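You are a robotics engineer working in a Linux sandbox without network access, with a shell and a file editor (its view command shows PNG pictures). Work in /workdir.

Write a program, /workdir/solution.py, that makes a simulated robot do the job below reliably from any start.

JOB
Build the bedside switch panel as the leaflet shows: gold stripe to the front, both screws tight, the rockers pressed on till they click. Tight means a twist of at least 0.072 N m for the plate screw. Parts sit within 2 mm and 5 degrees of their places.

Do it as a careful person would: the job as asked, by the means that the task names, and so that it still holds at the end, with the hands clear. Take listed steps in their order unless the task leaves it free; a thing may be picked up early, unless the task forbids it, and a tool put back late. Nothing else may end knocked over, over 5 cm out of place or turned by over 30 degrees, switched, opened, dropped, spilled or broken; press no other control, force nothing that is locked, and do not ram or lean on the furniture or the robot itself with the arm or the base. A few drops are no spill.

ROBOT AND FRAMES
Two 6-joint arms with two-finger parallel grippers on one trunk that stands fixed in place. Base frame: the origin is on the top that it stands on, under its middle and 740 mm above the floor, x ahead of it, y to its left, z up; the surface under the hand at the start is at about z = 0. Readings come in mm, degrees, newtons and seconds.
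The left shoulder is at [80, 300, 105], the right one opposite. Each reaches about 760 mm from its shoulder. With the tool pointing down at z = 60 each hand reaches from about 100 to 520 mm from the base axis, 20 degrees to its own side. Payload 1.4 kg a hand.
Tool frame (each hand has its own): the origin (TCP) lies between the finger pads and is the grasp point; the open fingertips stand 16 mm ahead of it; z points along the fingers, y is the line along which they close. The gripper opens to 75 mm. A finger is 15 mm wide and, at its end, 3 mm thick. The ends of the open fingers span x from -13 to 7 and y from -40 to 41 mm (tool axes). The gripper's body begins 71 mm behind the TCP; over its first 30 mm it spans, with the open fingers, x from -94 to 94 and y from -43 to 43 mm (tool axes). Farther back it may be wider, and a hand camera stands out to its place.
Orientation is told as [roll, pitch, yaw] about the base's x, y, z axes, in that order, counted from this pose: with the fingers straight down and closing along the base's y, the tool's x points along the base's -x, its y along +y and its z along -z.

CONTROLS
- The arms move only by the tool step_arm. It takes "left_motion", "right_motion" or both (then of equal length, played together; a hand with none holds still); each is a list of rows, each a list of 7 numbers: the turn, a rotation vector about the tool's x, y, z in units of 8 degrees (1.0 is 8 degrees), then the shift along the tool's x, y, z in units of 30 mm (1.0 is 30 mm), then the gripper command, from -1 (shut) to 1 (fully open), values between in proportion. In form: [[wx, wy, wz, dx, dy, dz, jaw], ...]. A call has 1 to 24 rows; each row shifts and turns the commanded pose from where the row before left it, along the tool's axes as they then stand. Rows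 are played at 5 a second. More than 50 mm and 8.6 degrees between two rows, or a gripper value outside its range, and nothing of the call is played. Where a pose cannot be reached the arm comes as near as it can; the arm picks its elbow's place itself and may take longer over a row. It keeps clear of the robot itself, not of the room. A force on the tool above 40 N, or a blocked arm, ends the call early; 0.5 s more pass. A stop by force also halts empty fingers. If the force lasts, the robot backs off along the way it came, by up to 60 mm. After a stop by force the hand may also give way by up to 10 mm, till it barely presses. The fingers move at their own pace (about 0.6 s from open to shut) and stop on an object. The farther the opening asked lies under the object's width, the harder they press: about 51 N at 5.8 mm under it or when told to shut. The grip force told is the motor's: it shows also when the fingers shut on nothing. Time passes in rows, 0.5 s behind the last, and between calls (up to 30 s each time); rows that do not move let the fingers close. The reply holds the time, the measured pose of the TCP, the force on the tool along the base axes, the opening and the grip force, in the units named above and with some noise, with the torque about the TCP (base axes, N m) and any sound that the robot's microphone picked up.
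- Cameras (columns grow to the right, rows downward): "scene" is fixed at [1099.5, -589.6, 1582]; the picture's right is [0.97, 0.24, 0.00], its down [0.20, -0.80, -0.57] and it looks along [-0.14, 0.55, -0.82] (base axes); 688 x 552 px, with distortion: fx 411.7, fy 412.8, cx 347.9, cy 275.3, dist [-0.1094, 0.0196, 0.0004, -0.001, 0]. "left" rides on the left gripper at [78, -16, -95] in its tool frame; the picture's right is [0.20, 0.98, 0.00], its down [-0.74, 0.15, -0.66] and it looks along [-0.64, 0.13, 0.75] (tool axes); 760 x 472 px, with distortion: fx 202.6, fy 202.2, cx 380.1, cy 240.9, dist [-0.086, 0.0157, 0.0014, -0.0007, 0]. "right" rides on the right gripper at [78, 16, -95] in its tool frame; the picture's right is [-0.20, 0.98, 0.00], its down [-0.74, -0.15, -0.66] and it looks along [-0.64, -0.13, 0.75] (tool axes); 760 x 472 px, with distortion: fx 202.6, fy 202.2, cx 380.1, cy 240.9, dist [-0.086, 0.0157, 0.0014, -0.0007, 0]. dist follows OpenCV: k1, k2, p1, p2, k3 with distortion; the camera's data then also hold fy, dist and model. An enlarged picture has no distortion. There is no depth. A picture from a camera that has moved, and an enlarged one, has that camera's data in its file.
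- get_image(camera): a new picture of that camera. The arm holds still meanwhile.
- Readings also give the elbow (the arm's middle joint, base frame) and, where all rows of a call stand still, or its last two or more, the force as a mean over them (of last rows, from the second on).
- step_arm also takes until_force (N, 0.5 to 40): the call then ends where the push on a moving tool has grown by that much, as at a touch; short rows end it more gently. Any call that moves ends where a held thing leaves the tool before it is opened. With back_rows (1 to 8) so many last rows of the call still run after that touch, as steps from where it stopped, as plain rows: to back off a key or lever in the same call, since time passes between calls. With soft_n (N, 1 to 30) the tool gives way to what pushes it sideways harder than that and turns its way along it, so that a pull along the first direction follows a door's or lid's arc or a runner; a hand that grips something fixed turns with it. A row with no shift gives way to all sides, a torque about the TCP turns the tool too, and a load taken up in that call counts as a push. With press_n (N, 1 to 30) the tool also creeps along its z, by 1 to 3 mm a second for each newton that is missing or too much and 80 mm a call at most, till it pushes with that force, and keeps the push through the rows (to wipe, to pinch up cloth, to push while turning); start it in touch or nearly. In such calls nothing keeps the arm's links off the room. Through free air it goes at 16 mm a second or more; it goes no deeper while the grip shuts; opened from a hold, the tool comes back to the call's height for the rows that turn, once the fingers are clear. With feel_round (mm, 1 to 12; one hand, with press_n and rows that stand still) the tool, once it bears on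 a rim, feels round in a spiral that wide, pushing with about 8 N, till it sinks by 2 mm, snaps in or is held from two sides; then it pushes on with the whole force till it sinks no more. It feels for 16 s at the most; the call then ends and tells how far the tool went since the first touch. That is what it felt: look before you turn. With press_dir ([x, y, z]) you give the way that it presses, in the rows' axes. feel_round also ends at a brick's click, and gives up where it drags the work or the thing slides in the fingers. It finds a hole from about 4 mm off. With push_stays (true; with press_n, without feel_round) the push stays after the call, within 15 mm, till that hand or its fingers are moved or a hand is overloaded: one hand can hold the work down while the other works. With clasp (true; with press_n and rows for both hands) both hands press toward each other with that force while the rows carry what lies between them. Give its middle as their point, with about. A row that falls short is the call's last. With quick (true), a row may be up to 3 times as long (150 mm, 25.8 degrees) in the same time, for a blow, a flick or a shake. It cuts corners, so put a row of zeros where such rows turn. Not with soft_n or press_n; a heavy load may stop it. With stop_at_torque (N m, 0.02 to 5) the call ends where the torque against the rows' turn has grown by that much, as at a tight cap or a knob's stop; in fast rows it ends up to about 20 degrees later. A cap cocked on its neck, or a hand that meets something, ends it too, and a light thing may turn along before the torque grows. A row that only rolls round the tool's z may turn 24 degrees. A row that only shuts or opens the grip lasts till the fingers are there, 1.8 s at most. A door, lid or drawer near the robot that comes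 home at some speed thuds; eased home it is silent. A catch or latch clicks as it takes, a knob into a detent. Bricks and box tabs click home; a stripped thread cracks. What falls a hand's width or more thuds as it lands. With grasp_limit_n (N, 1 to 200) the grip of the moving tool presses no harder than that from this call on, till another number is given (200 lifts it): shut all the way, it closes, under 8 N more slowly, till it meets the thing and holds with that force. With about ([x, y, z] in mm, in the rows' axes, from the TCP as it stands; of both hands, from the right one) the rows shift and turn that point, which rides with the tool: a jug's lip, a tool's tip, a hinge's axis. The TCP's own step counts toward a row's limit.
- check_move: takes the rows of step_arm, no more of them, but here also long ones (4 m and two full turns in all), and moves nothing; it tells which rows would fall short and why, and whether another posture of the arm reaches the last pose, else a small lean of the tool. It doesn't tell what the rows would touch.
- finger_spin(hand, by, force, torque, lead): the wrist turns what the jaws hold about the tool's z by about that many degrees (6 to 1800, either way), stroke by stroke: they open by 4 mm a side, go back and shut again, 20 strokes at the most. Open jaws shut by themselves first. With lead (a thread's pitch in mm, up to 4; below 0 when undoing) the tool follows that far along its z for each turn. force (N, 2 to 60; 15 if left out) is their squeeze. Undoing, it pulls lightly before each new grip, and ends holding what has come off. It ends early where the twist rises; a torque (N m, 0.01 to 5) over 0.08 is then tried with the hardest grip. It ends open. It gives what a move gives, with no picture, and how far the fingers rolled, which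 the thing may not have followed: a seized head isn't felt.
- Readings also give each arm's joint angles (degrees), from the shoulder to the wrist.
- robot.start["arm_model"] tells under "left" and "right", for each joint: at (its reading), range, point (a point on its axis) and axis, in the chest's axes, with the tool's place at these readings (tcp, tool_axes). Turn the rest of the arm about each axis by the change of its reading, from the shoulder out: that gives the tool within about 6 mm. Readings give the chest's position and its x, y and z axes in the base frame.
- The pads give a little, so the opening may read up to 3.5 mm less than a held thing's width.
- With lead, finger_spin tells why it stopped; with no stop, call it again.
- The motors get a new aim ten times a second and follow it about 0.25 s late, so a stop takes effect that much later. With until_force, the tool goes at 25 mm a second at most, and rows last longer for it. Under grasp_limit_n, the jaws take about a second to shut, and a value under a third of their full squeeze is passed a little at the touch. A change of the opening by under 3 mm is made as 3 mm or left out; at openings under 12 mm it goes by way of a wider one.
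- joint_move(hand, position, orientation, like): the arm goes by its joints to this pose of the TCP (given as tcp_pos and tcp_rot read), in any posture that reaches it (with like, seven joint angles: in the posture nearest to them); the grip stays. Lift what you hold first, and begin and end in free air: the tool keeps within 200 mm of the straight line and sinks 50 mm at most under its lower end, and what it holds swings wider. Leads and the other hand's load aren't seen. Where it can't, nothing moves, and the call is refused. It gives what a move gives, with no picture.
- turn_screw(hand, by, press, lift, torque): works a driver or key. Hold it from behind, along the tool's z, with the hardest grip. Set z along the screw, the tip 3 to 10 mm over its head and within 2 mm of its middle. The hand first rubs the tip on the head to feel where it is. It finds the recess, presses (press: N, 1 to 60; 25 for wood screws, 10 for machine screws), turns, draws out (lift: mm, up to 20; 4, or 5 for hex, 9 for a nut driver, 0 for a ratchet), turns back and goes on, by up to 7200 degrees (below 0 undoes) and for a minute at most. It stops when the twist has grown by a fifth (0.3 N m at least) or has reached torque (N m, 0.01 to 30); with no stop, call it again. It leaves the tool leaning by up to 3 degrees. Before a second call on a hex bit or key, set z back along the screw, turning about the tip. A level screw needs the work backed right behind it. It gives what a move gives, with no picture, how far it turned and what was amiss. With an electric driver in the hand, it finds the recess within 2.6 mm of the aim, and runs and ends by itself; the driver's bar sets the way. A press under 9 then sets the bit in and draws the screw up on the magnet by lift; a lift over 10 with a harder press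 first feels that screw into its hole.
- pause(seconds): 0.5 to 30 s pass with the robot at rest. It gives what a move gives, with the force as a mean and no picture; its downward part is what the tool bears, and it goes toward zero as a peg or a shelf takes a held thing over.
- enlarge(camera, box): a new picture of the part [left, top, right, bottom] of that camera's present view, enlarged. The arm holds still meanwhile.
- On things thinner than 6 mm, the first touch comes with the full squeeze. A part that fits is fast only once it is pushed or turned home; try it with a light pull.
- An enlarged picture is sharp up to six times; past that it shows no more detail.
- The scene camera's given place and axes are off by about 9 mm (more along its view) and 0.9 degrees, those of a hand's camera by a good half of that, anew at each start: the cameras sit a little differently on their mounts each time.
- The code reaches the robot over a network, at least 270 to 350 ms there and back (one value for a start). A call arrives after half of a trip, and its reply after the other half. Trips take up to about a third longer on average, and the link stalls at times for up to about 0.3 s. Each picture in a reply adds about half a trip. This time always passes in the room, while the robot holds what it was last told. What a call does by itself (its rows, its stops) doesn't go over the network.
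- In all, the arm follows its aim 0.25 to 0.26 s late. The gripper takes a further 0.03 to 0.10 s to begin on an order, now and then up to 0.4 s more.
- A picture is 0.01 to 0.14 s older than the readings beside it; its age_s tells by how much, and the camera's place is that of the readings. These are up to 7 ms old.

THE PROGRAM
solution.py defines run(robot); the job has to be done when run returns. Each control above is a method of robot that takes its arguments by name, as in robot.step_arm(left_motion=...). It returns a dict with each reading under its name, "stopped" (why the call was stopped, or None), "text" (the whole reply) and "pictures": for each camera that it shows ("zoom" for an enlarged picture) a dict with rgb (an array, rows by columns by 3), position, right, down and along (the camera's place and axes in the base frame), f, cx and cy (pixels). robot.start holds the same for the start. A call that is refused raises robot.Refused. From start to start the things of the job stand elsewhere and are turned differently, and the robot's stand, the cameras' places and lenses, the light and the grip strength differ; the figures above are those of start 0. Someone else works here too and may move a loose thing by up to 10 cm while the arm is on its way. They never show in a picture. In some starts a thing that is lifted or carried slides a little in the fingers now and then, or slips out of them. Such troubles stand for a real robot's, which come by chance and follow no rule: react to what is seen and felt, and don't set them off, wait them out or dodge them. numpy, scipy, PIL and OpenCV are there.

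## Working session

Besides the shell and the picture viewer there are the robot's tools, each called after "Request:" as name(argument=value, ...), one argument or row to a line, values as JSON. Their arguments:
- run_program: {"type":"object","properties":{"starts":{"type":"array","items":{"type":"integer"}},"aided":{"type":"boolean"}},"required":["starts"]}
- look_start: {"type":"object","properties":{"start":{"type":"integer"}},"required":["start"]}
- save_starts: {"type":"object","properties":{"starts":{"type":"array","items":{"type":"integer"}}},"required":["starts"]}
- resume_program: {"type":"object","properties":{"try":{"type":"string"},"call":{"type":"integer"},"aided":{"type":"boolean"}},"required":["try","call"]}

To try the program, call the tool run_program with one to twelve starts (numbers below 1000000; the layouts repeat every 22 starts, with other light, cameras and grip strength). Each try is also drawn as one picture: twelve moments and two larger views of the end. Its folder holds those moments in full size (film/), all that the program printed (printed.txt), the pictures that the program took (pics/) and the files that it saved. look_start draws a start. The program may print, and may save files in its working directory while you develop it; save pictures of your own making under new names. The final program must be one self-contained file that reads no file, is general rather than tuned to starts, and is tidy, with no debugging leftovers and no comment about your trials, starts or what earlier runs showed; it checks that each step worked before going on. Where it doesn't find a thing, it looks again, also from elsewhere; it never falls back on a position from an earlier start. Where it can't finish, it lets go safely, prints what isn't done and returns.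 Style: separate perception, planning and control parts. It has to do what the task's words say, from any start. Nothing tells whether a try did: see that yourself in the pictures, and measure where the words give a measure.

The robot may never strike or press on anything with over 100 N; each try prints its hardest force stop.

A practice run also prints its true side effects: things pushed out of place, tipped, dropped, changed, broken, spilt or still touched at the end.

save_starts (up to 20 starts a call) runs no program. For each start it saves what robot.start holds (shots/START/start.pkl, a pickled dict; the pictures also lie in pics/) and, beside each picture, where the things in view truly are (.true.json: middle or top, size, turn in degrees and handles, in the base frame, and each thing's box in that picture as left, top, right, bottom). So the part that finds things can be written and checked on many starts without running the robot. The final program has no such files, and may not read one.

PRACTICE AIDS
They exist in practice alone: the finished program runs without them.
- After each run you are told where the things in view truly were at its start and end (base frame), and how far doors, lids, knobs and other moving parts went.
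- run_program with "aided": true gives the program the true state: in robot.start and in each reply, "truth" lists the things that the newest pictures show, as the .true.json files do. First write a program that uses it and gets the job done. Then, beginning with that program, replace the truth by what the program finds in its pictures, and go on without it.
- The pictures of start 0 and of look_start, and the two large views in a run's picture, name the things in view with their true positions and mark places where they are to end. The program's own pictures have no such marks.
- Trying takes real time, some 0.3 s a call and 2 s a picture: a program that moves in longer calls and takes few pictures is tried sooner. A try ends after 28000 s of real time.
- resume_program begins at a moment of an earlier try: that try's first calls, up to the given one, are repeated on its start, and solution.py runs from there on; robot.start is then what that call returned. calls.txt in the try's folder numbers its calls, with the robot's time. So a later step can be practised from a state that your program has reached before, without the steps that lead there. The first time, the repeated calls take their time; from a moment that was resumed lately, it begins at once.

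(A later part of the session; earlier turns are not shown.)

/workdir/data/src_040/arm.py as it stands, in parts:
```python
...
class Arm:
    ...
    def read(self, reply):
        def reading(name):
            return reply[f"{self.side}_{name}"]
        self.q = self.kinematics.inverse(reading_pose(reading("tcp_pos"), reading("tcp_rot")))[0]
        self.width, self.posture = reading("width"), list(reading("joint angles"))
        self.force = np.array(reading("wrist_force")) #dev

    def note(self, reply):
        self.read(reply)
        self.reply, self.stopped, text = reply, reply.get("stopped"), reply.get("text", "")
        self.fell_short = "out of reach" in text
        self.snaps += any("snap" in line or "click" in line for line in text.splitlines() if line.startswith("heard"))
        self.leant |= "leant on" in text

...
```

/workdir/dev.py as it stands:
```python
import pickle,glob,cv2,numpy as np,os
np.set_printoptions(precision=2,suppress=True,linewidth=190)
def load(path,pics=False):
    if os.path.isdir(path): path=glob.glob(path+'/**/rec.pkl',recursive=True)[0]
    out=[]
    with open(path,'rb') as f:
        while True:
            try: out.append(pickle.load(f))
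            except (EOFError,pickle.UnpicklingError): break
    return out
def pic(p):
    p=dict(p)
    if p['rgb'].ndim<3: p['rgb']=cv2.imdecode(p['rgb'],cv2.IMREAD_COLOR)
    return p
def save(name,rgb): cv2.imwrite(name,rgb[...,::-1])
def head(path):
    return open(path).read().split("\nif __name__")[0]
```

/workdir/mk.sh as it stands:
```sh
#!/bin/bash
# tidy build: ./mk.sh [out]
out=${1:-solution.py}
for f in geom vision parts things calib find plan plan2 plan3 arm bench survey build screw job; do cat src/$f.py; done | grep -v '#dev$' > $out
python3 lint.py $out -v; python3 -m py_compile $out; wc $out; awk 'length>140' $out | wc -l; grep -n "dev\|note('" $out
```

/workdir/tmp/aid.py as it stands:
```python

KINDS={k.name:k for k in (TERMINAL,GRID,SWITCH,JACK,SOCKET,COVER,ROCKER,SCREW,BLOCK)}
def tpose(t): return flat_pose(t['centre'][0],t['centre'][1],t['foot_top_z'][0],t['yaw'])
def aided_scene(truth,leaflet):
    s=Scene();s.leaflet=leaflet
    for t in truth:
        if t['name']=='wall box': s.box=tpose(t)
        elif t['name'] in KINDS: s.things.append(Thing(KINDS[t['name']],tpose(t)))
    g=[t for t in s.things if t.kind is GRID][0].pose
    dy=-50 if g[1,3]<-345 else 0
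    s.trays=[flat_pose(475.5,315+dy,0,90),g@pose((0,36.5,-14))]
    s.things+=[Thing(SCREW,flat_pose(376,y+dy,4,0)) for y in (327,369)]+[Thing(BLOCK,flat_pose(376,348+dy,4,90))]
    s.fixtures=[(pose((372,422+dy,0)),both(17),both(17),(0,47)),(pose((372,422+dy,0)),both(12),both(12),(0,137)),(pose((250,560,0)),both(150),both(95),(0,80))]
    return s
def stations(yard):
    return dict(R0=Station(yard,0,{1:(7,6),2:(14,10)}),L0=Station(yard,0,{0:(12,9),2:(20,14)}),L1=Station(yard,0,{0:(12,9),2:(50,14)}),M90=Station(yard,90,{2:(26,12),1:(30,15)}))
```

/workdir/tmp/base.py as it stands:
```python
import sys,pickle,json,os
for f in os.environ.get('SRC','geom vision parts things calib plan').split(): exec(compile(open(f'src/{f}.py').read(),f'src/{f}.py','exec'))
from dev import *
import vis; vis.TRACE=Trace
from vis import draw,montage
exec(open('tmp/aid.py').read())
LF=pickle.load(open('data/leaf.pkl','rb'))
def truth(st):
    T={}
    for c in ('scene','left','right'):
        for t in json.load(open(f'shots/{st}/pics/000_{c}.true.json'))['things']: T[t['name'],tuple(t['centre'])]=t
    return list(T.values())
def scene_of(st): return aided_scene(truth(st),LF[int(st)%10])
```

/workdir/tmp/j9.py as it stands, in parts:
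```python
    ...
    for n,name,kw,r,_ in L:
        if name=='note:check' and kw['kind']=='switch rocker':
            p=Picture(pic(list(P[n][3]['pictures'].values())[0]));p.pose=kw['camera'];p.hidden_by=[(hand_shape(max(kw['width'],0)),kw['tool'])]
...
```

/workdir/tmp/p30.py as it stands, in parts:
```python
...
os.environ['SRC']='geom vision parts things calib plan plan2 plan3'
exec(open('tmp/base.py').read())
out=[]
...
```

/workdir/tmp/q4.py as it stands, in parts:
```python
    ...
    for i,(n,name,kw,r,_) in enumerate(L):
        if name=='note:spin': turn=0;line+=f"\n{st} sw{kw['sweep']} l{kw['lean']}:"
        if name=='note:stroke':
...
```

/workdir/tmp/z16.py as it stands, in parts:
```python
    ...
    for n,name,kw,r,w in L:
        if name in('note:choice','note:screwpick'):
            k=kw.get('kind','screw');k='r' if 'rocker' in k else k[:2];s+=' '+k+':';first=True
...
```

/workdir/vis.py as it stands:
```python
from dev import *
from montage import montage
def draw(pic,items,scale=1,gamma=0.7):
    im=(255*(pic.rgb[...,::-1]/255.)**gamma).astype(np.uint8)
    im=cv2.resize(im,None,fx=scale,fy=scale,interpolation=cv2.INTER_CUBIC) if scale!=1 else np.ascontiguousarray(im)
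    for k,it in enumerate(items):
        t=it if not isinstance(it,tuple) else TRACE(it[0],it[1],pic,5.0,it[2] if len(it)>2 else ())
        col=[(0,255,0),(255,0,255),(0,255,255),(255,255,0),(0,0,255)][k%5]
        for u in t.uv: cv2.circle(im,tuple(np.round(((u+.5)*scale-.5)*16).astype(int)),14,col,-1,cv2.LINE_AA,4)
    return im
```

```bash
cd /workdir && cat > tmp/k13.py <<'E'
import sys,os,glob,re,collections
os.environ['SRC']='geom vision parts things calib'
exec(open('tmp/base.py').read())
for run in sorted(glob.glob(f'runs/{sys.argv[1]}_start*')):
    out=[];last=None;hs=[]
    for n,name,kw,r,w in load(run):
        st=r.get('stopped') or ''; t=str(r.get('text',''))
        if st and 'torque' not in st: out.append(f"{n}:"+re.sub(r'stopped in row \d+ |; the commanded.*|\(the readings.*| hand','',st)[:70])
        for l in t.splitlines():
            if l.startswith('heard') and 'snap' not in l or 'leant' in l or 'out of reach' in l: out.append(f"{n}:{l[:70]}")
        if name=='note:check' and 'screw' in kw['kind']: last=(kw['fit'][2,3]-kw['guess'][2,3],kw['support'])
        if name in('note:spin','note:choice') and last: hs.append(np.round(last,2).tolist()); last=None
    print(run[14:],hs,out[:6])
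E
./py tmp/k13.py 040 | cut -c1-420
```

```text
133 [[-1.42, 0.68], [0.1, 0.45]] []
134 [[-2.02, 0.59], [-2.72, 0.67]] ['453:(left): the arm was blocked (upper arm on something outside)', '453:the left upper arm leant on something, up to 11 N', '502:the left upper arm leant on something, up to 7 N', '503:the left upper arm leant on something, up to 4 N', '504:the left upper arm leant on something, up to 4 N', '505:the left upper arm leant on something, up to 5 N']
137 [[-0.35, 0.31], [-1.72, 0.29]] ['53:the right upper arm leant on something, up to 5 N', '54:the right upper arm leant on something, up to 8 N', '55:the right upper arm leant on something, up to 7 N', '56:the right upper arm leant on something, up to 7 N', '153:the right upper arm leant on something, up to 10 N', '154:the right upper arm leant on something, up to 8 N']
140 [[-2.29, 0.52], [-1.16, 0.4]] ['126:the right upper arm leant on something, up to 13 N', '127:the right upper arm leant on something, up to 10 N', '128:the right upper arm leant on something, up to 10 N', '129:the right upper arm leant on something, up to 8 N', '130:the right upper arm leant on something, up to 8 N', '131:the right upper arm leant on something, up to 7 N']
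143 [[-2.17, 0.6], [-1.23, 0.49]] []
144 [[-1.41, 0.32], [0.3, 0.49]] ['61:(right): the arm was blocked', '684:the left upper arm leant on something, up to 7 N', '685:the left upper arm leant on something, up to 9 N', '686:the left upper arm leant on something, up to 8 N', '687:the left upper arm leant on something, up to 8 N', '688:the left upper arm leant on something, up to 8 N']
145 [[-2.07, 0.61], [1.1, 0.36]] ['694:(right): the arm was blocked (hand on something outside)', '840:(left): the held thing left the tool', '896:(left): the arm was blocked', '912:(left): the arm was blocked']
149 [[-1.75, 0.5], [-1.7, 0.41]] ['98:the right upper arm leant on something, up to 5 N', '104:the right upper arm leant on something, up to 5 N']
150 [[-2.12, 0.42], [0.47, 0.29]] ['484:the right upper arm leant on something, up to 5 N', '1022:(left): the arm was blocked']
152 [[0.09, 0.42], [-0.29, 0.59]] []
153 [[-0.65, 0.4], [-0.66, 0.34]] []
173 [[-2.58, 0.51], [-1.21, 0.36]] ['96:(right): the arm was blocked', '501:the right upper arm leant on something, up to 6 N']
```

```bash
cd /workdir && ls && diff -rq src data/src_040; ./mk.sh; wc -l solution.py; head -60 solution.py
```

```text
__pycache__
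data
dev.py
ed.py
lint.py
mk.sh
mkx.sh
montage.py
pics
py
runs
shots
show.py
solution.py
src
start0
tmp
vis.py
unused local missing renew
unused local gone vacate
unused local joints slopes
unused local head spot_held_screw
unused local ys off_colour
unused local z off_colour
unused local points off_colour
unused local score scan
unused local light stray_rockers
unused local fitted stray_rockers
unused local offsets stray_rockers
unused local raised free_ways
unused local i free_ways
unused local x __init__
unused local y __init__
unused local along __init__
unused local mark drive
unused local attempt travel
unused local back bear
unused local forth bear
unused local attempt pick
unused local attempt lower_screw
used once: []
  2801  18102 144032 solution.py
0
2801 solution.py
"""Builds the bedside switch panel with two arms and the cameras on their hands.

The arms calibrate themselves on what they see. The right one fits the terminal block, the grid and the cover, the left one
the modules, the screws and the rockers; between these steps the box is brought to where the working arm reaches it upright.
"""

import itertools

import cv2
import numpy as np
from scipy import ndimage
from scipy.spatial import ConvexHull
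from scipy.spatial.transform import Rotation

# ======================================================================================
# Geometry and kinematics (mm and degrees; poses are 4 x 4 matrices)
# ======================================================================================

DOWN = np.diag([-1.0, 1.0, -1.0])
X, Y, Z = np.eye(3)


def unit(v):
    return v / (np.linalg.norm(v, axis=-1, keepdims=True) + 1e-12)


def dot(a, b):
    return np.einsum("...i,...i->...", a, b)


def rot(axis, degrees):
    """Rotation matrix about a coordinate axis ('x', 'y' or 'z')."""
    c, s = np.cos(np.radians(degrees)), np.sin(np.radians(degrees))
    i, j = {"x": (1, 2), "y": (2, 0), "z": (0, 1)}[axis]
    R = np.eye(3)
    R[i, i], R[i, j], R[j, i], R[j, j] = c, -s, s, c
    return R


def from_rotvec(degrees):
    return cv2.Rodrigues(np.radians(np.asarray(degrees, float)))[0]


def rotvec(R):
    return np.degrees(Rotation.from_matrix(R[:3, :3]).as_rotvec())


def pose(p=(0, 0, 0), R=None):
    T = np.eye(4)
    T[:3, 3] = p
    if R is not None:
        T[:3, :3] = R
    return T


def flat_pose(x, y, z, yaw):
    return pose((x, y, z), rot("z", yaw))


def level_pose(T, z):
```

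```bash
cd /workdir && cp solution.py data/solution_041_tidy.py && python3 -c "import ast;ast.parse(open('solution.py').read());print('ok')"; grep -n -i -E "open\(|pickle|#dev|truth|debug|start [0-9]|earlier run|trial|imwrite|np\.save|TODO" solution.py | head -20; grep -n "print(" solution.py
```

```text
ok
2614:            for trial in range(4):
2615:                if trial == 2:
2617:                elif trial:
2727:        self.todo, self.station, self.worker = list(STEPS), None, None
2772:        while self.todo:
2773:            self.take_step(*self.todo[0])
2774:            self.todo.pop(0)
2800:    left = [f"{kind.name} {index + 1}" if len(kind.seats) > 1 else kind.name for kind, index, _, _ in job.todo]
2764:                print(f"{kind.name}: {trouble}")
2783:                    print(f"leaflet: {trouble}")
2799:            print(f"Stopped: {trouble}.")
2801:    print(f"Not done: {', '.join(left)}." if left else "The panel is built.")
```

Request:
run_program(
  starts=[154,155,156,157,158,159,160,161,162,163,165,166],
)

```text
start 154: the program ran to its end; ended at 2566 s after 1116 calls; force stops 0; side effects: none; picture: runs/041_start154/film.png
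truly, at the start (base frame, mm): wall box middle [473.0, -3.0, 24.0], turned -49.0 degrees; grid frame middle [519.0, -310.0, 17.0], turned 91.0 degrees; switch module middle [563.0, 211.0, 19.0], turned 90.0 degrees; switch module middle [563.0, 263.0, 19.0], turned 90.0 degrees; cover plate middle [407.0, -312.0, 18.0], turned 91.0 degrees; switch module middle [478.0, 486.0, 15.0], turned -157.0 degrees; switch module middle [563.0, 367.0, 19.0], turned 90.0 degrees; switch module middle [563.0, 419.0, 19.0], turned 90.0 degrees; terminal block middle [584.0, -309.0, 14.0], turned 91.0 degrees; telephone jack module middle [400.0, 207.0, 17.0], turned 90.0 degrees; socket module middle [400.0, 270.0, 17.0], turned 90.0 degrees; switch rocker middle [487.0, 211.0, 10.0], turned 90.0 degrees; switch rocker middle [487.0, 419.0, 10.0], turned 90.0 degrees; switch rocker middle [487.0, 263.0, 10.0], turned 90.0 degrees; switch rocker middle [487.0, 315.0, 10.0], turned 90.0 degrees; switch rocker middle [487.0, 367.0, 10.0], turned 90.0 degrees
truly, at the end (base frame, mm): wall box middle [466.0, 85.0, 24.0], turned -6.0 degrees; switch module middle [380.0, 94.0, 44.0], turned -6.0 degrees; switch module middle [405.0, 91.0, 44.0], turned 174.0 degrees; cover plate middle [465.0, 85.0, 51.0], turned -6.0 degrees; switch module middle [479.0, 84.0, 44.0], turned 174.0 degrees; switch module middle [430.0, 89.0, 44.0], turned 174.0 degrees; switch module middle [454.0, 86.0, 44.0], turned 174.0 degrees; telephone jack module middle [504.0, 81.0, 42.0], turned -6.0 degrees; socket module middle [541.0, 77.0, 42.0], turned -6.0 degrees; switch rocker middle [479.0, 84.0, 61.0], turned -6.0 degrees; switch rocker middle [380.0, 94.0, 61.0], turned 174.0 degrees; switch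 rocker middle [454.0, 86.0, 61.0], turned -6.0 degrees; switch rocker middle [430.0, 89.0, 61.0], turned -6.0 degrees; switch rocker middle [405.0, 91.0, 61.0], turned -6.0 degrees; plate screw middle [347.0, 97.0, 46.0], turned 175.0 degrees; plate screw middle [586.0, 73.0, 46.0], turned 9.0 degrees
The panel is built.

start 155: the program ran to its end; ended at 2438 s after 1077 calls; force stops 0; side effects: none; picture: runs/041_start155/film.png
truly, at the start (base frame, mm): wall box middle [504.0, 17.0, 24.0], turned 52.0 degrees; grid frame middle [515.0, -316.0, 17.0], turned 90.0 degrees; switch module middle [563.0, 211.0, 19.0], turned 90.0 degrees; switch module middle [563.0, 263.0, 19.0], turned 90.0 degrees; cover plate middle [403.0, -316.0, 18.0], turned 90.0 degrees; switch module middle [563.0, 315.0, 19.0], turned 90.0 degrees; switch module middle [581.0, 418.0, 19.0], turned -30.0 degrees; switch module middle [469.0, 481.0, 15.0], turned -89.0 degrees; terminal block middle [580.0, -316.0, 14.0], turned 90.0 degrees; telephone jack module middle [400.0, 207.0, 17.0], turned 90.0 degrees; socket module middle [400.0, 270.0, 17.0], turned 90.0 degrees; switch rocker middle [487.0, 211.0, 10.0], turned 90.0 degrees; switch rocker middle [487.0, 419.0, 10.0], turned 90.0 degrees; switch rocker middle [487.0, 263.0, 10.0], turned 90.0 degrees; switch rocker middle [471.0, 308.0, 10.0], turned 59.0 degrees; switch rocker middle [487.0, 367.0, 10.0], turned 90.0 degrees
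truly, at the end (base frame, mm): wall box middle [471.0, 102.0, 24.0], turned -5.0 degrees; grid frame middle [471.0, 101.0, 43.0], turned -5.0 degrees; switch module middle [384.0, 108.0, 44.0], turned -4.0 degrees; switch module middle [409.0, 106.0, 44.0], turned 175.0 degrees; cover plate middle [470.0, 101.0, 51.0], turned -4.0 degrees; switch module middle [434.0, 104.0, 44.0], turned 175.0 degrees; switch module middle [459.0, 102.0, 44.0], turned -5.0 degrees; switch module middle [484.0, 100.0, 44.0], turned -5.0 degrees; telephone jack module middle [508.0, 98.0, 42.0], turned -5.0 degrees; socket module middle [545.0, 95.0, 42.0], turned -4.0 degrees; switch rocker middle [484.0, 100.0, 61.0], turned 176.0 degrees; switch rocker middle [384.0, 108.0, 61.0], turned 176.0 degrees; switch rocker middle [459.0, 102.0, 61.0], turned -4.0 degrees; switch rocker middle [434.0, 104.0, 61.0], turned -5.0 degrees; switch rocker middle [409.0, 106.0, 61.0], turned 176.0 degrees; plate screw middle [351.0, 111.0, 46.0], turned 99.0 degrees
The panel is built.

start 156: the program ran to its end; ended at 2737 s after 1211 calls; force stops 0; side effects: none; picture: runs/041_start156/film.png
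truly, at the start (base frame, mm): wall box middle [475.0, 24.0, 24.0], turned 21.0 degrees; grid frame middle [512.0, -336.0, 17.0], turned 88.0 degrees; switch module middle [563.0, 211.0, 19.0], turned 90.0 degrees; switch module middle [563.0, 263.0, 19.0], turned 90.0 degrees; cover plate middle [400.0, -332.0, 18.0], turned 88.0 degrees; switch module middle [563.0, 315.0, 19.0], turned 90.0 degrees; switch module middle [563.0, 367.0, 19.0], turned 90.0 degrees; terminal block middle [577.0, -338.0, 14.0], turned 88.0 degrees; telephone jack module middle [400.0, 207.0, 17.0], turned 90.0 degrees; socket module middle [400.0, 270.0, 17.0], turned 90.0 degrees; switch rocker middle [487.0, 211.0, 10.0], turned 90.0 degrees; switch rocker middle [487.0, 419.0, 10.0], turned 90.0 degrees; switch rocker middle [487.0, 263.0, 10.0], turned 90.0 degrees; switch rocker middle [487.0, 315.0, 10.0], turned 90.0 degrees; switch rocker middle [487.0, 367.0, 10.0], turned 90.0 degrees; plate screw middle [375.0, 372.0, 17.0], turned 90.0 degrees
truly, at the end (base frame, mm): wall box middle [454.0, 98.0, 24.0], turned 1.0 degrees; switch module middle [367.0, 96.0, 44.0], turned 1.0 degrees; switch module middle [392.0, 96.0, 44.0], turned -180.0 degrees; cover plate middle [453.0, 97.0, 51.0], turned 1.0 degrees; switch module middle [417.0, 96.0, 44.0], turned -179.0 degrees; switch module middle [442.0, 97.0, 44.0], turned -179.0 degrees; switch module middle [467.0, 97.0, 44.0], turned -180.0 degrees; telephone jack module middle [492.0, 97.0, 42.0], turned 1.0 degrees; socket module middle [529.0, 98.0, 42.0], turned -179.0 degrees; switch rocker middle [467.0, 97.0, 61.0], turned -180.0 degrees; switch rocker middle [367.0, 96.0, 61.0], turned 1.0 degrees; switch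 rocker middle [442.0, 97.0, 61.0], turned 1.0 degrees; switch rocker middle [417.0, 96.0, 61.0], turned 1.0 degrees; switch rocker middle [392.0, 96.0, 61.0], turned 1.0 degrees; plate screw middle [334.0, 96.0, 46.0], turned -177.0 degrees; plate screw middle [574.0, 99.0, 46.0], turned -3.0 degrees
socket module: the socket module is not where it was
The panel is built.

start 157: the program ran to its end; ended at 2460 s after 1075 calls; force stops 0; side effects: none; picture: runs/041_start157/film.png
truly, at the start (base frame, mm): wall box middle [487.0, -8.0, 24.0], turned 146.0 degrees; grid frame middle [504.0, -301.0, 17.0], turned 92.0 degrees; switch module middle [563.0, 211.0, 19.0], turned 90.0 degrees; cover plate middle [392.0, -304.0, 18.0], turned 92.0 degrees; switch module middle [563.0, 315.0, 19.0], turned 90.0 degrees; switch module middle [563.0, 367.0, 19.0], turned 90.0 degrees; terminal block middle [569.0, -299.0, 14.0], turned 92.0 degrees; telephone jack module middle [400.0, 207.0, 17.0], turned 90.0 degrees; socket module middle [400.0, 270.0, 17.0], turned 90.0 degrees; switch rocker middle [467.0, 221.0, 10.0], turned 72.0 degrees; switch rocker middle [487.0, 419.0, 10.0], turned 90.0 degrees; switch rocker middle [487.0, 263.0, 10.0], turned 90.0 degrees; switch rocker middle [473.0, 306.0, 10.0], turned -84.0 degrees; switch rocker middle [487.0, 367.0, 10.0], turned 90.0 degrees; plate screw middle [375.0, 372.0, 17.0], turned 90.0 degrees; plate screw middle [375.0, 328.0, 17.0], turned 90.0 degrees
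truly, at the end (base frame, mm): wall box middle [491.0, 104.0, 24.0], turned 0.0 degrees; switch module middle [404.0, 104.0, 44.0], turned 0.0 degrees; switch module middle [504.0, 103.0, 44.0], turned 0.0 degrees; cover plate middle [490.0, 104.0, 51.0], turned 1.0 degrees; switch module middle [429.0, 103.0, 44.0], turned -180.0 degrees; switch module middle [454.0, 103.0, 44.0], turned -180.0 degrees; switch module middle [479.0, 103.0, 44.0], turned -180.0 degrees; telephone jack module middle [529.0, 104.0, 42.0], turned 0.0 degrees; socket module middle [566.0, 104.0, 42.0], turned 1.0 degrees; switch rocker middle [504.0, 103.0, 61.0], turned -179.0 degrees; switch rocker middle [404.0, 104.0, 61.0], turned -180.0 degrees; switch rocker middle [479.0, 103.0, 61.0], turned 1.0 degrees; switch rocker middle [454.0, 103.0, 61.0], turned 1.0 degrees; switch rocker middle [429.0, 103.0, 61.0], turned -179.0 degrees; plate screw middle [371.0, 104.0, 46.0], turned 146.0 degrees; plate screw middle [611.0, 104.0, 46.0], turned 35.0 degrees
The panel is built.

start 158: the program ran to its end; ended at 2513 s after 1128 calls; force stops 0; side effects: none; picture: runs/041_start158/film.png
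truly, at the start (base frame, mm): wall box middle [520.0, -21.0, 24.0], turned 46.0 degrees; grid frame middle [508.0, -320.0, 17.0], turned 94.0 degrees; switch module middle [563.0, 211.0, 19.0], turned 90.0 degrees; switch module middle [563.0, 263.0, 19.0], turned 90.0 degrees; cover plate middle [397.0, -327.0, 18.0], turned 94.0 degrees; switch module middle [563.0, 315.0, 19.0], turned 90.0 degrees; switch module middle [563.0, 367.0, 19.0], turned 90.0 degrees; switch module middle [564.0, 485.0, 15.0], turned -142.0 degrees; terminal block middle [573.0, -316.0, 14.0], turned 94.0 degrees; telephone jack module middle [400.0, 207.0, 17.0], turned 90.0 degrees; socket module middle [400.0, 270.0, 17.0], turned 90.0 degrees; switch rocker middle [487.0, 211.0, 10.0], turned 90.0 degrees; switch rocker middle [487.0, 419.0, 10.0], turned 90.0 degrees; switch rocker middle [487.0, 263.0, 10.0], turned 90.0 degrees; switch rocker middle [487.0, 315.0, 10.0], turned 90.0 degrees; switch rocker middle [487.0, 367.0, 10.0], turned 90.0 degrees
truly, at the end (base frame, mm): wall box middle [487.0, 94.0, 24.0], turned 1.0 degrees; switch module middle [400.0, 92.0, 44.0], turned 1.0 degrees; switch module middle [425.0, 92.0, 44.0], turned -179.0 degrees; cover plate middle [488.0, 94.0, 51.0], turned 1.0 degrees; switch module middle [450.0, 93.0, 44.0], turned -179.0 degrees; switch module middle [475.0, 93.0, 44.0], turned -179.0 degrees; switch module middle [500.0, 94.0, 44.0], turned -179.0 degrees; telephone jack module middle [525.0, 94.0, 42.0], turned 1.0 degrees; socket module middle [562.0, 95.0, 42.0], turned 1.0 degrees; switch rocker middle [500.0, 94.0, 61.0], turned 2.0 degrees; switch rocker middle [400.0, 92.0, 61.0], turned 1.0 degrees; switch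 rocker middle [475.0, 93.0, 61.0], turned 2.0 degrees; switch rocker middle [450.0, 93.0, 61.0], turned -178.0 degrees; switch rocker middle [425.0, 92.0, 61.0], turned -179.0 degrees; plate screw middle [367.0, 91.0, 46.0], turned -149.0 degrees; plate screw middle [607.0, 96.0, 46.0], turned 7.0 degrees
The panel is built.

start 159: the program ran to its end; ended at 2498 s after 1080 calls; force stops 0; side effects: none; picture: runs/041_start159/film.png
truly, at the start (base frame, mm): wall box middle [498.0, 24.0, 24.0], turned -7.0 degrees; grid frame middle [517.0, -328.0, 17.0], turned 90.0 degrees; switch module middle [563.0, 211.0, 19.0], turned 90.0 degrees; switch module middle [480.0, 484.0, 15.0], turned 176.0 degrees; cover plate middle [405.0, -328.0, 18.0], turned 90.0 degrees; switch module middle [538.0, 488.0, 15.0], turned 52.0 degrees; switch module middle [578.0, 306.0, 19.0], turned -137.0 degrees; switch module middle [563.0, 419.0, 19.0], turned 90.0 degrees; terminal block middle [582.0, -328.0, 14.0], turned 90.0 degrees; telephone jack module middle [400.0, 207.0, 17.0], turned 90.0 degrees; socket module middle [400.0, 270.0, 17.0], turned 90.0 degrees; switch rocker middle [487.0, 211.0, 10.0], turned 90.0 degrees; switch rocker middle [487.0, 419.0, 10.0], turned 90.0 degrees; switch rocker middle [487.0, 263.0, 10.0], turned 90.0 degrees; switch rocker middle [487.0, 315.0, 10.0], turned 90.0 degrees; switch rocker middle [487.0, 367.0, 10.0], turned 90.0 degrees
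truly, at the end (base frame, mm): wall box middle [473.0, 97.0, 24.0], turned -10.0 degrees; switch module middle [387.0, 112.0, 44.0], turned -10.0 degrees; switch module middle [461.0, 98.0, 44.0], turned 170.0 degrees; cover plate middle [472.0, 96.0, 51.0], turned -10.0 degrees; switch module middle [485.0, 94.0, 44.0], turned -10.0 degrees; switch module middle [412.0, 107.0, 44.0], turned 170.0 degrees; switch module middle [436.0, 103.0, 44.0], turned 170.0 degrees; telephone jack module middle [510.0, 89.0, 42.0], turned -10.0 degrees; socket module middle [546.0, 83.0, 42.0], turned -10.0 degrees; switch rocker middle [485.0, 94.0, 61.0], turned -10.0 degrees; switch rocker middle [387.0, 112.0, 61.0], turned 170.0 degrees; switch rocker middle [461.0, 98.0, 61.0], turned -9.0 degrees; switch rocker middle [436.0, 103.0, 61.0], turned -10.0 degrees; switch rocker middle [412.0, 107.0, 61.0], turned 170.0 degrees; plate screw middle [355.0, 119.0, 46.0], turned -174.0 degrees; plate screw middle [591.0, 75.0, 46.0], turned -17.0 degrees
The panel is built.

start 160: the program ran to its end; ended at 2522 s after 1098 calls; force stops 0; side effects: none; picture: runs/041_start160/film.png
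truly, at the start (base frame, mm): wall box middle [477.0, -7.0, 24.0], turned -161.0 degrees; grid frame middle [508.0, -304.0, 17.0], turned 89.0 degrees; switch module middle [563.0, 211.0, 19.0], turned 90.0 degrees; switch module middle [563.0, 263.0, 19.0], turned 90.0 degrees; cover plate middle [396.0, -303.0, 18.0], turned 89.0 degrees; switch module middle [563.0, 315.0, 19.0], turned 90.0 degrees; switch module middle [563.0, 367.0, 19.0], turned 90.0 degrees; switch module middle [532.0, 478.0, 15.0], turned 100.0 degrees; terminal block middle [573.0, -305.0, 14.0], turned 89.0 degrees; telephone jack module middle [400.0, 207.0, 17.0], turned 90.0 degrees; socket module middle [400.0, 270.0, 17.0], turned 90.0 degrees; switch rocker middle [487.0, 211.0, 10.0], turned 90.0 degrees; switch rocker middle [487.0, 419.0, 10.0], turned 90.0 degrees; switch rocker middle [487.0, 263.0, 10.0], turned 90.0 degrees; switch rocker middle [487.0, 315.0, 10.0], turned 90.0 degrees; switch rocker middle [487.0, 367.0, 10.0], turned 90.0 degrees
truly, at the end (base frame, mm): wall box middle [468.0, 88.0, 24.0], turned -6.0 degrees; switch module middle [381.0, 96.0, 44.0], turned -6.0 degrees; switch module middle [406.0, 93.0, 44.0], turned 174.0 degrees; cover plate middle [469.0, 86.0, 51.0], turned -6.0 degrees; switch module middle [431.0, 90.0, 44.0], turned 174.0 degrees; switch module middle [456.0, 88.0, 44.0], turned 174.0 degrees; switch module middle [481.0, 85.0, 44.0], turned 174.0 degrees; telephone jack module middle [505.0, 83.0, 42.0], turned -6.0 degrees; socket module middle [542.0, 79.0, 42.0], turned -6.0 degrees; switch rocker middle [481.0, 85.0, 61.0], turned 174.0 degrees; switch rocker middle [381.0, 96.0, 61.0], turned 174.0 degrees;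 switch rocker middle [456.0, 88.0, 61.0], turned -6.0 degrees; switch rocker middle [431.0, 90.0, 61.0], turned 174.0 degrees; switch rocker middle [406.0, 93.0, 61.0], turned 174.0 degrees; plate screw middle [348.0, 100.0, 46.0], turned 175.0 degrees; plate screw middle [587.0, 75.0, 46.0], turned -110.0 degrees
The panel is built.

start 161: the program ran to its end; ended at 2628 s after 1138 calls; force stops 0; side effects: none; picture: runs/041_start161/film.png
truly, at the start (base frame, mm): wall box middle [500.0, -11.0, 24.0], turned 16.0 degrees; grid frame middle [510.0, -354.0, 17.0], turned 87.0 degrees; switch module middle [563.0, 161.0, 19.0], turned 90.0 degrees; switch module middle [563.0, 213.0, 19.0], turned 90.0 degrees; cover plate middle [398.0, -347.0, 18.0], turned 87.0 degrees; switch module middle [563.0, 265.0, 19.0], turned 90.0 degrees; switch module middle [569.0, 379.0, 19.0], turned 86.0 degrees; switch module middle [539.0, 434.0, 15.0], turned 67.0 degrees; terminal block middle [574.0, -358.0, 14.0], turned 87.0 degrees; telephone jack module middle [400.0, 157.0, 17.0], turned 90.0 degrees; socket module middle [400.0, 220.0, 17.0], turned 90.0 degrees; switch rocker middle [487.0, 161.0, 10.0], turned 90.0 degrees; switch rocker middle [487.0, 369.0, 10.0], turned 90.0 degrees; switch rocker middle [487.0, 213.0, 10.0], turned 90.0 degrees; switch rocker middle [487.0, 265.0, 10.0], turned 90.0 degrees; switch rocker middle [477.0, 316.0, 10.0], turned 48.0 degrees
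truly, at the end (base frame, mm): wall box middle [452.0, 46.0, 24.0], turned 5.0 degrees; switch module middle [365.0, 38.0, 44.0], turned 5.0 degrees; switch module middle [390.0, 40.0, 44.0], turned 6.0 degrees; cover plate middle [453.0, 45.0, 51.0], turned 5.0 degrees; switch module middle [415.0, 42.0, 44.0], turned 5.0 degrees; switch module middle [440.0, 44.0, 44.0], turned 5.0 degrees; switch module middle [465.0, 47.0, 44.0], turned 5.0 degrees; telephone jack module middle [490.0, 49.0, 42.0], turned 5.0 degrees; socket module middle [527.0, 52.0, 42.0], turned 5.0 degrees; switch rocker middle [465.0, 47.0, 61.0], turned 6.0 degrees; switch rocker middle [365.0, 38.0, 61.0], turned -175.0 degrees; switch rocker middle [440.0, 44.0, 61.0], turned -175.0 degrees; switch rocker middle [415.0, 42.0, 61.0], turned -174.0 degrees; switch rocker middle [390.0, 40.0, 61.0], turned 5.0 degrees; plate screw middle [571.0, 57.0, 46.0], turned 116.0 degrees; plate screw middle [332.0, 35.0, 46.0], turned 29.0 degrees
The panel is built.

start 162: the program ran to its end; ended at 2582 s after 1131 calls; force stops 0; side effects: none; picture: runs/041_start162/film.png
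truly, at the start (base frame, mm): wall box middle [498.0, -27.0, 24.0], turned -7.0 degrees; grid frame middle [508.0, -298.0, 17.0], turned 95.0 degrees; switch module middle [563.0, 211.0, 19.0], turned 90.0 degrees; switch module middle [563.0, 263.0, 19.0], turned 90.0 degrees; cover plate middle [396.0, -307.0, 18.0], turned 95.0 degrees; switch module middle [563.0, 315.0, 19.0], turned 90.0 degrees; switch module middle [528.0, 482.0, 15.0], turned -87.0 degrees; switch module middle [581.0, 380.0, 19.0], turned 91.0 degrees; terminal block middle [572.0, -292.0, 14.0], turned 95.0 degrees; telephone jack module middle [400.0, 207.0, 17.0], turned 90.0 degrees; socket module middle [400.0, 270.0, 17.0], turned 90.0 degrees; switch rocker middle [487.0, 211.0, 10.0], turned 90.0 degrees; switch rocker middle [487.0, 419.0, 10.0], turned 90.0 degrees; switch rocker middle [487.0, 263.0, 10.0], turned 90.0 degrees; switch rocker middle [487.0, 315.0, 10.0], turned 90.0 degrees; switch rocker middle [487.0, 367.0, 10.0], turned 90.0 degrees
truly, at the end (base frame, mm): wall box middle [466.0, 105.0, 24.0], turned -4.0 degrees; grid frame middle [466.0, 105.0, 43.0], turned -4.0 degrees; switch module middle [379.0, 111.0, 44.0], turned -4.0 degrees; switch module middle [404.0, 109.0, 44.0], turned 176.0 degrees; cover plate middle [465.0, 105.0, 51.0], turned -3.0 degrees; switch module middle [429.0, 107.0, 44.0], turned 176.0 degrees; switch module middle [479.0, 104.0, 44.0], turned -4.0 degrees; switch module middle [454.0, 106.0, 44.0], turned 176.0 degrees; telephone jack module middle [503.0, 103.0, 42.0], turned -3.0 degrees; socket module middle [541.0, 100.0, 42.0], turned -3.0 degrees; switch rocker middle [479.0, 104.0, 61.0], turned 177.0 degrees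; switch rocker middle [379.0, 111.0, 61.0], turned 177.0 degrees; switch rocker middle [454.0, 106.0, 61.0], turned 177.0 degrees; switch rocker middle [429.0, 107.0, 61.0], turned 177.0 degrees; switch rocker middle [404.0, 109.0, 61.0], turned -4.0 degrees; plate screw middle [346.0, 113.0, 46.0], turned -177.0 degrees
The panel is built.

start 163: the program ran to its end; ended at 2490 s after 1064 calls; force stops 0; side effects: none; picture: runs/041_start163/film.png
truly, at the start (base frame, mm): wall box middle [472.0, 78.0, 24.0], turned -168.0 degrees; grid frame middle [521.0, -296.0, 17.0], turned 94.0 degrees; switch module middle [563.0, 211.0, 19.0], turned 90.0 degrees; switch module middle [583.0, 269.0, 19.0], turned -103.0 degrees; cover plate middle [409.0, -305.0, 18.0], turned 94.0 degrees; switch module middle [563.0, 315.0, 19.0], turned 90.0 degrees; switch module middle [563.0, 367.0, 19.0], turned 90.0 degrees; switch module middle [533.0, 487.0, 15.0], turned -66.0 degrees; terminal block middle [586.0, -291.0, 14.0], turned 94.0 degrees; telephone jack module middle [400.0, 207.0, 17.0], turned 90.0 degrees; socket module middle [400.0, 270.0, 17.0], turned 90.0 degrees; switch rocker middle [487.0, 211.0, 10.0], turned 90.0 degrees; switch rocker middle [487.0, 419.0, 10.0], turned 90.0 degrees; switch rocker middle [487.0, 263.0, 10.0], turned 90.0 degrees; switch rocker middle [487.0, 315.0, 10.0], turned 90.0 degrees; switch rocker middle [487.0, 367.0, 10.0], turned 90.0 degrees
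truly, at the end (base frame, mm): wall box middle [469.0, 89.0, 24.0], turned -7.0 degrees; switch module middle [382.0, 98.0, 44.0], turned -7.0 degrees; switch module middle [407.0, 96.0, 44.0], turned 173.0 degrees; cover plate middle [467.0, 89.0, 51.0], turned -6.0 degrees; switch module middle [432.0, 92.0, 44.0], turned 173.0 degrees; switch module middle [456.0, 89.0, 44.0], turned 173.0 degrees; switch module middle [481.0, 87.0, 44.0], turned -7.0 degrees; telephone jack module middle [506.0, 84.0, 42.0], turned -7.0 degrees; socket module middle [543.0, 80.0, 42.0], turned -6.0 degrees; switch rocker middle [481.0, 87.0, 61.0], turned -7.0 degrees; switch rocker middle [382.0, 98.0, 61.0], turned -7.0 degrees; switch rocker middle [456.0, 89.0, 61.0], turned 174.0 degrees; switch rocker middle [432.0, 92.0, 61.0], turned 174.0 degrees; switch rocker middle [407.0, 96.0, 61.0], turned -7.0 degrees; plate screw middle [350.0, 103.0, 46.0], turned 90.0 degrees; plate screw middle [588.0, 74.0, 46.0], turned 34.0 degrees
The panel is built.

start 165: the program ran to its end; ended at 2876 s after 1257 calls; force stops 0; side effects: none; picture: runs/041_start165/film.png
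truly, at the start (base frame, mm): wall box middle [492.0, 5.0, 24.0], turned 91.0 degrees; grid frame middle [513.0, -298.0, 17.0], turned 87.0 degrees; switch module middle [563.0, 211.0, 19.0], turned 90.0 degrees; switch module middle [563.0, 263.0, 19.0], turned 90.0 degrees; cover plate middle [401.0, -292.0, 18.0], turned 87.0 degrees; switch module middle [563.0, 315.0, 19.0], turned 90.0 degrees; switch module middle [469.0, 483.0, 15.0], turned -20.0 degrees; switch module middle [591.0, 482.0, 15.0], turned 110.0 degrees; terminal block middle [578.0, -301.0, 14.0], turned 87.0 degrees; telephone jack module middle [400.0, 207.0, 17.0], turned 90.0 degrees; socket module middle [400.0, 270.0, 17.0], turned 90.0 degrees; switch rocker middle [487.0, 211.0, 10.0], turned 90.0 degrees; switch rocker middle [487.0, 419.0, 10.0], turned 90.0 degrees; switch rocker middle [487.0, 263.0, 10.0], turned 90.0 degrees; switch rocker middle [487.0, 315.0, 10.0], turned 90.0 degrees; switch rocker middle [487.0, 367.0, 10.0], turned 90.0 degrees
truly, at the end (base frame, mm): wall box middle [483.0, 95.0, 24.0], turned -3.0 degrees; grid frame middle [483.0, 94.0, 43.0], turned -3.0 degrees; switch module middle [396.0, 99.0, 44.0], turned -3.0 degrees; switch module middle [421.0, 98.0, 44.0], turned -3.0 degrees; cover plate middle [482.0, 95.0, 51.0], turned -3.0 degrees; switch module middle [446.0, 96.0, 44.0], turned 177.0 degrees; switch module middle [496.0, 94.0, 44.0], turned -4.0 degrees; switch module middle [471.0, 95.0, 44.0], turned 177.0 degrees; telephone jack module middle [520.0, 92.0, 42.0], turned -3.0 degrees; socket module middle [558.0, 90.0, 42.0], turned -3.0 degrees; switch rocker middle [496.0, 94.0, 61.0], turned -4.0 degrees; switch rocker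 middle [396.0, 99.0, 61.0], turned 177.0 degrees; switch rocker middle [471.0, 95.0, 61.0], turned -3.0 degrees; switch rocker middle [446.0, 96.0, 61.0], turned 177.0 degrees; switch rocker middle [421.0, 98.0, 61.0], turned 177.0 degrees; plate screw middle [363.0, 102.0, 46.0], turned 59.0 degrees
The panel is built.

start 166: the program ran to its end; ended at 2457 s after 1048 calls; force stops 0; side effects: none; picture: runs/041_start166/film.png
truly, at the start (base frame, mm): wall box middle [511.0, 18.0, 24.0], turned 96.0 degrees; grid frame middle [519.0, -303.0, 17.0], turned 81.0 degrees; switch module middle [563.0, 211.0, 19.0], turned 90.0 degrees; switch module middle [563.0, 263.0, 19.0], turned 90.0 degrees; cover plate middle [408.0, -286.0, 18.0], turned 81.0 degrees; switch module middle [508.0, 477.0, 15.0], turned 51.0 degrees; switch module middle [563.0, 367.0, 19.0], turned 90.0 degrees; switch module middle [604.0, 488.0, 15.0], turned -14.0 degrees; terminal block middle [583.0, -313.0, 14.0], turned 81.0 degrees; telephone jack module middle [400.0, 207.0, 17.0], turned 90.0 degrees; socket module middle [400.0, 270.0, 17.0], turned 90.0 degrees; switch rocker middle [487.0, 211.0, 10.0], turned 90.0 degrees; switch rocker middle [487.0, 419.0, 10.0], turned 90.0 degrees; switch rocker middle [487.0, 263.0, 10.0], turned 90.0 degrees; switch rocker middle [487.0, 315.0, 10.0], turned 90.0 degrees; switch rocker middle [498.0, 363.0, 10.0], turned 114.0 degrees
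truly, at the end (base frame, mm): wall box middle [480.0, 99.0, 24.0], turned 2.0 degrees; switch module middle [394.0, 94.0, 44.0], turned 2.0 degrees; switch module middle [419.0, 95.0, 44.0], turned -178.0 degrees; cover plate middle [480.0, 99.0, 51.0], turned 3.0 degrees; switch module middle [469.0, 98.0, 44.0], turned 2.0 degrees; switch module middle [444.0, 97.0, 44.0], turned -178.0 degrees; switch module middle [494.0, 99.0, 44.0], turned 2.0 degrees; telephone jack module middle [518.0, 100.0, 42.0], turned 3.0 degrees; socket module middle [555.0, 102.0, 42.0], turned 3.0 degrees; switch rocker middle [494.0, 99.0, 61.0], turned 3.0 degrees; switch rocker middle [394.0, 94.0, 61.0], turned 3.0 degrees; switch rocker middle [469.0, 98.0, 61.0], turned 3.0 degrees; switch rocker middle [444.0, 97.0, 61.0], turned 3.0 degrees; switch rocker middle [419.0, 95.0, 61.0], turned -177.0 degrees; plate screw middle [360.0, 94.0, 46.0], turned 173.0 degrees; plate screw middle [600.0, 103.0, 46.0], turned 41.0 degrees
The panel is built.
```

```bash
cd /workdir; ls runs/041_start155 runs/041_start155/film; ls runs/041_start155/pics | tail -8; ls runs/041_start155/pics | wc -l
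```

```text
runs/041_start155:
calls.txt
film
film.png
pics
printed.txt
solution.py

runs/041_start155/film:
00_0s.png
01_91s.png
02_154s.png
03_268s.png
04_372s.png
05_587s.png
06_810s.png
07_1179s.png
08_1379s.png
09_1701s.png
10_1991s.png
11_2438s.png
981_zoom.json
981_zoom.png
986_zoom.json
986_zoom.png
989_zoom.json
989_zoom.png
992_zoom.json
992_zoom.png
316
```

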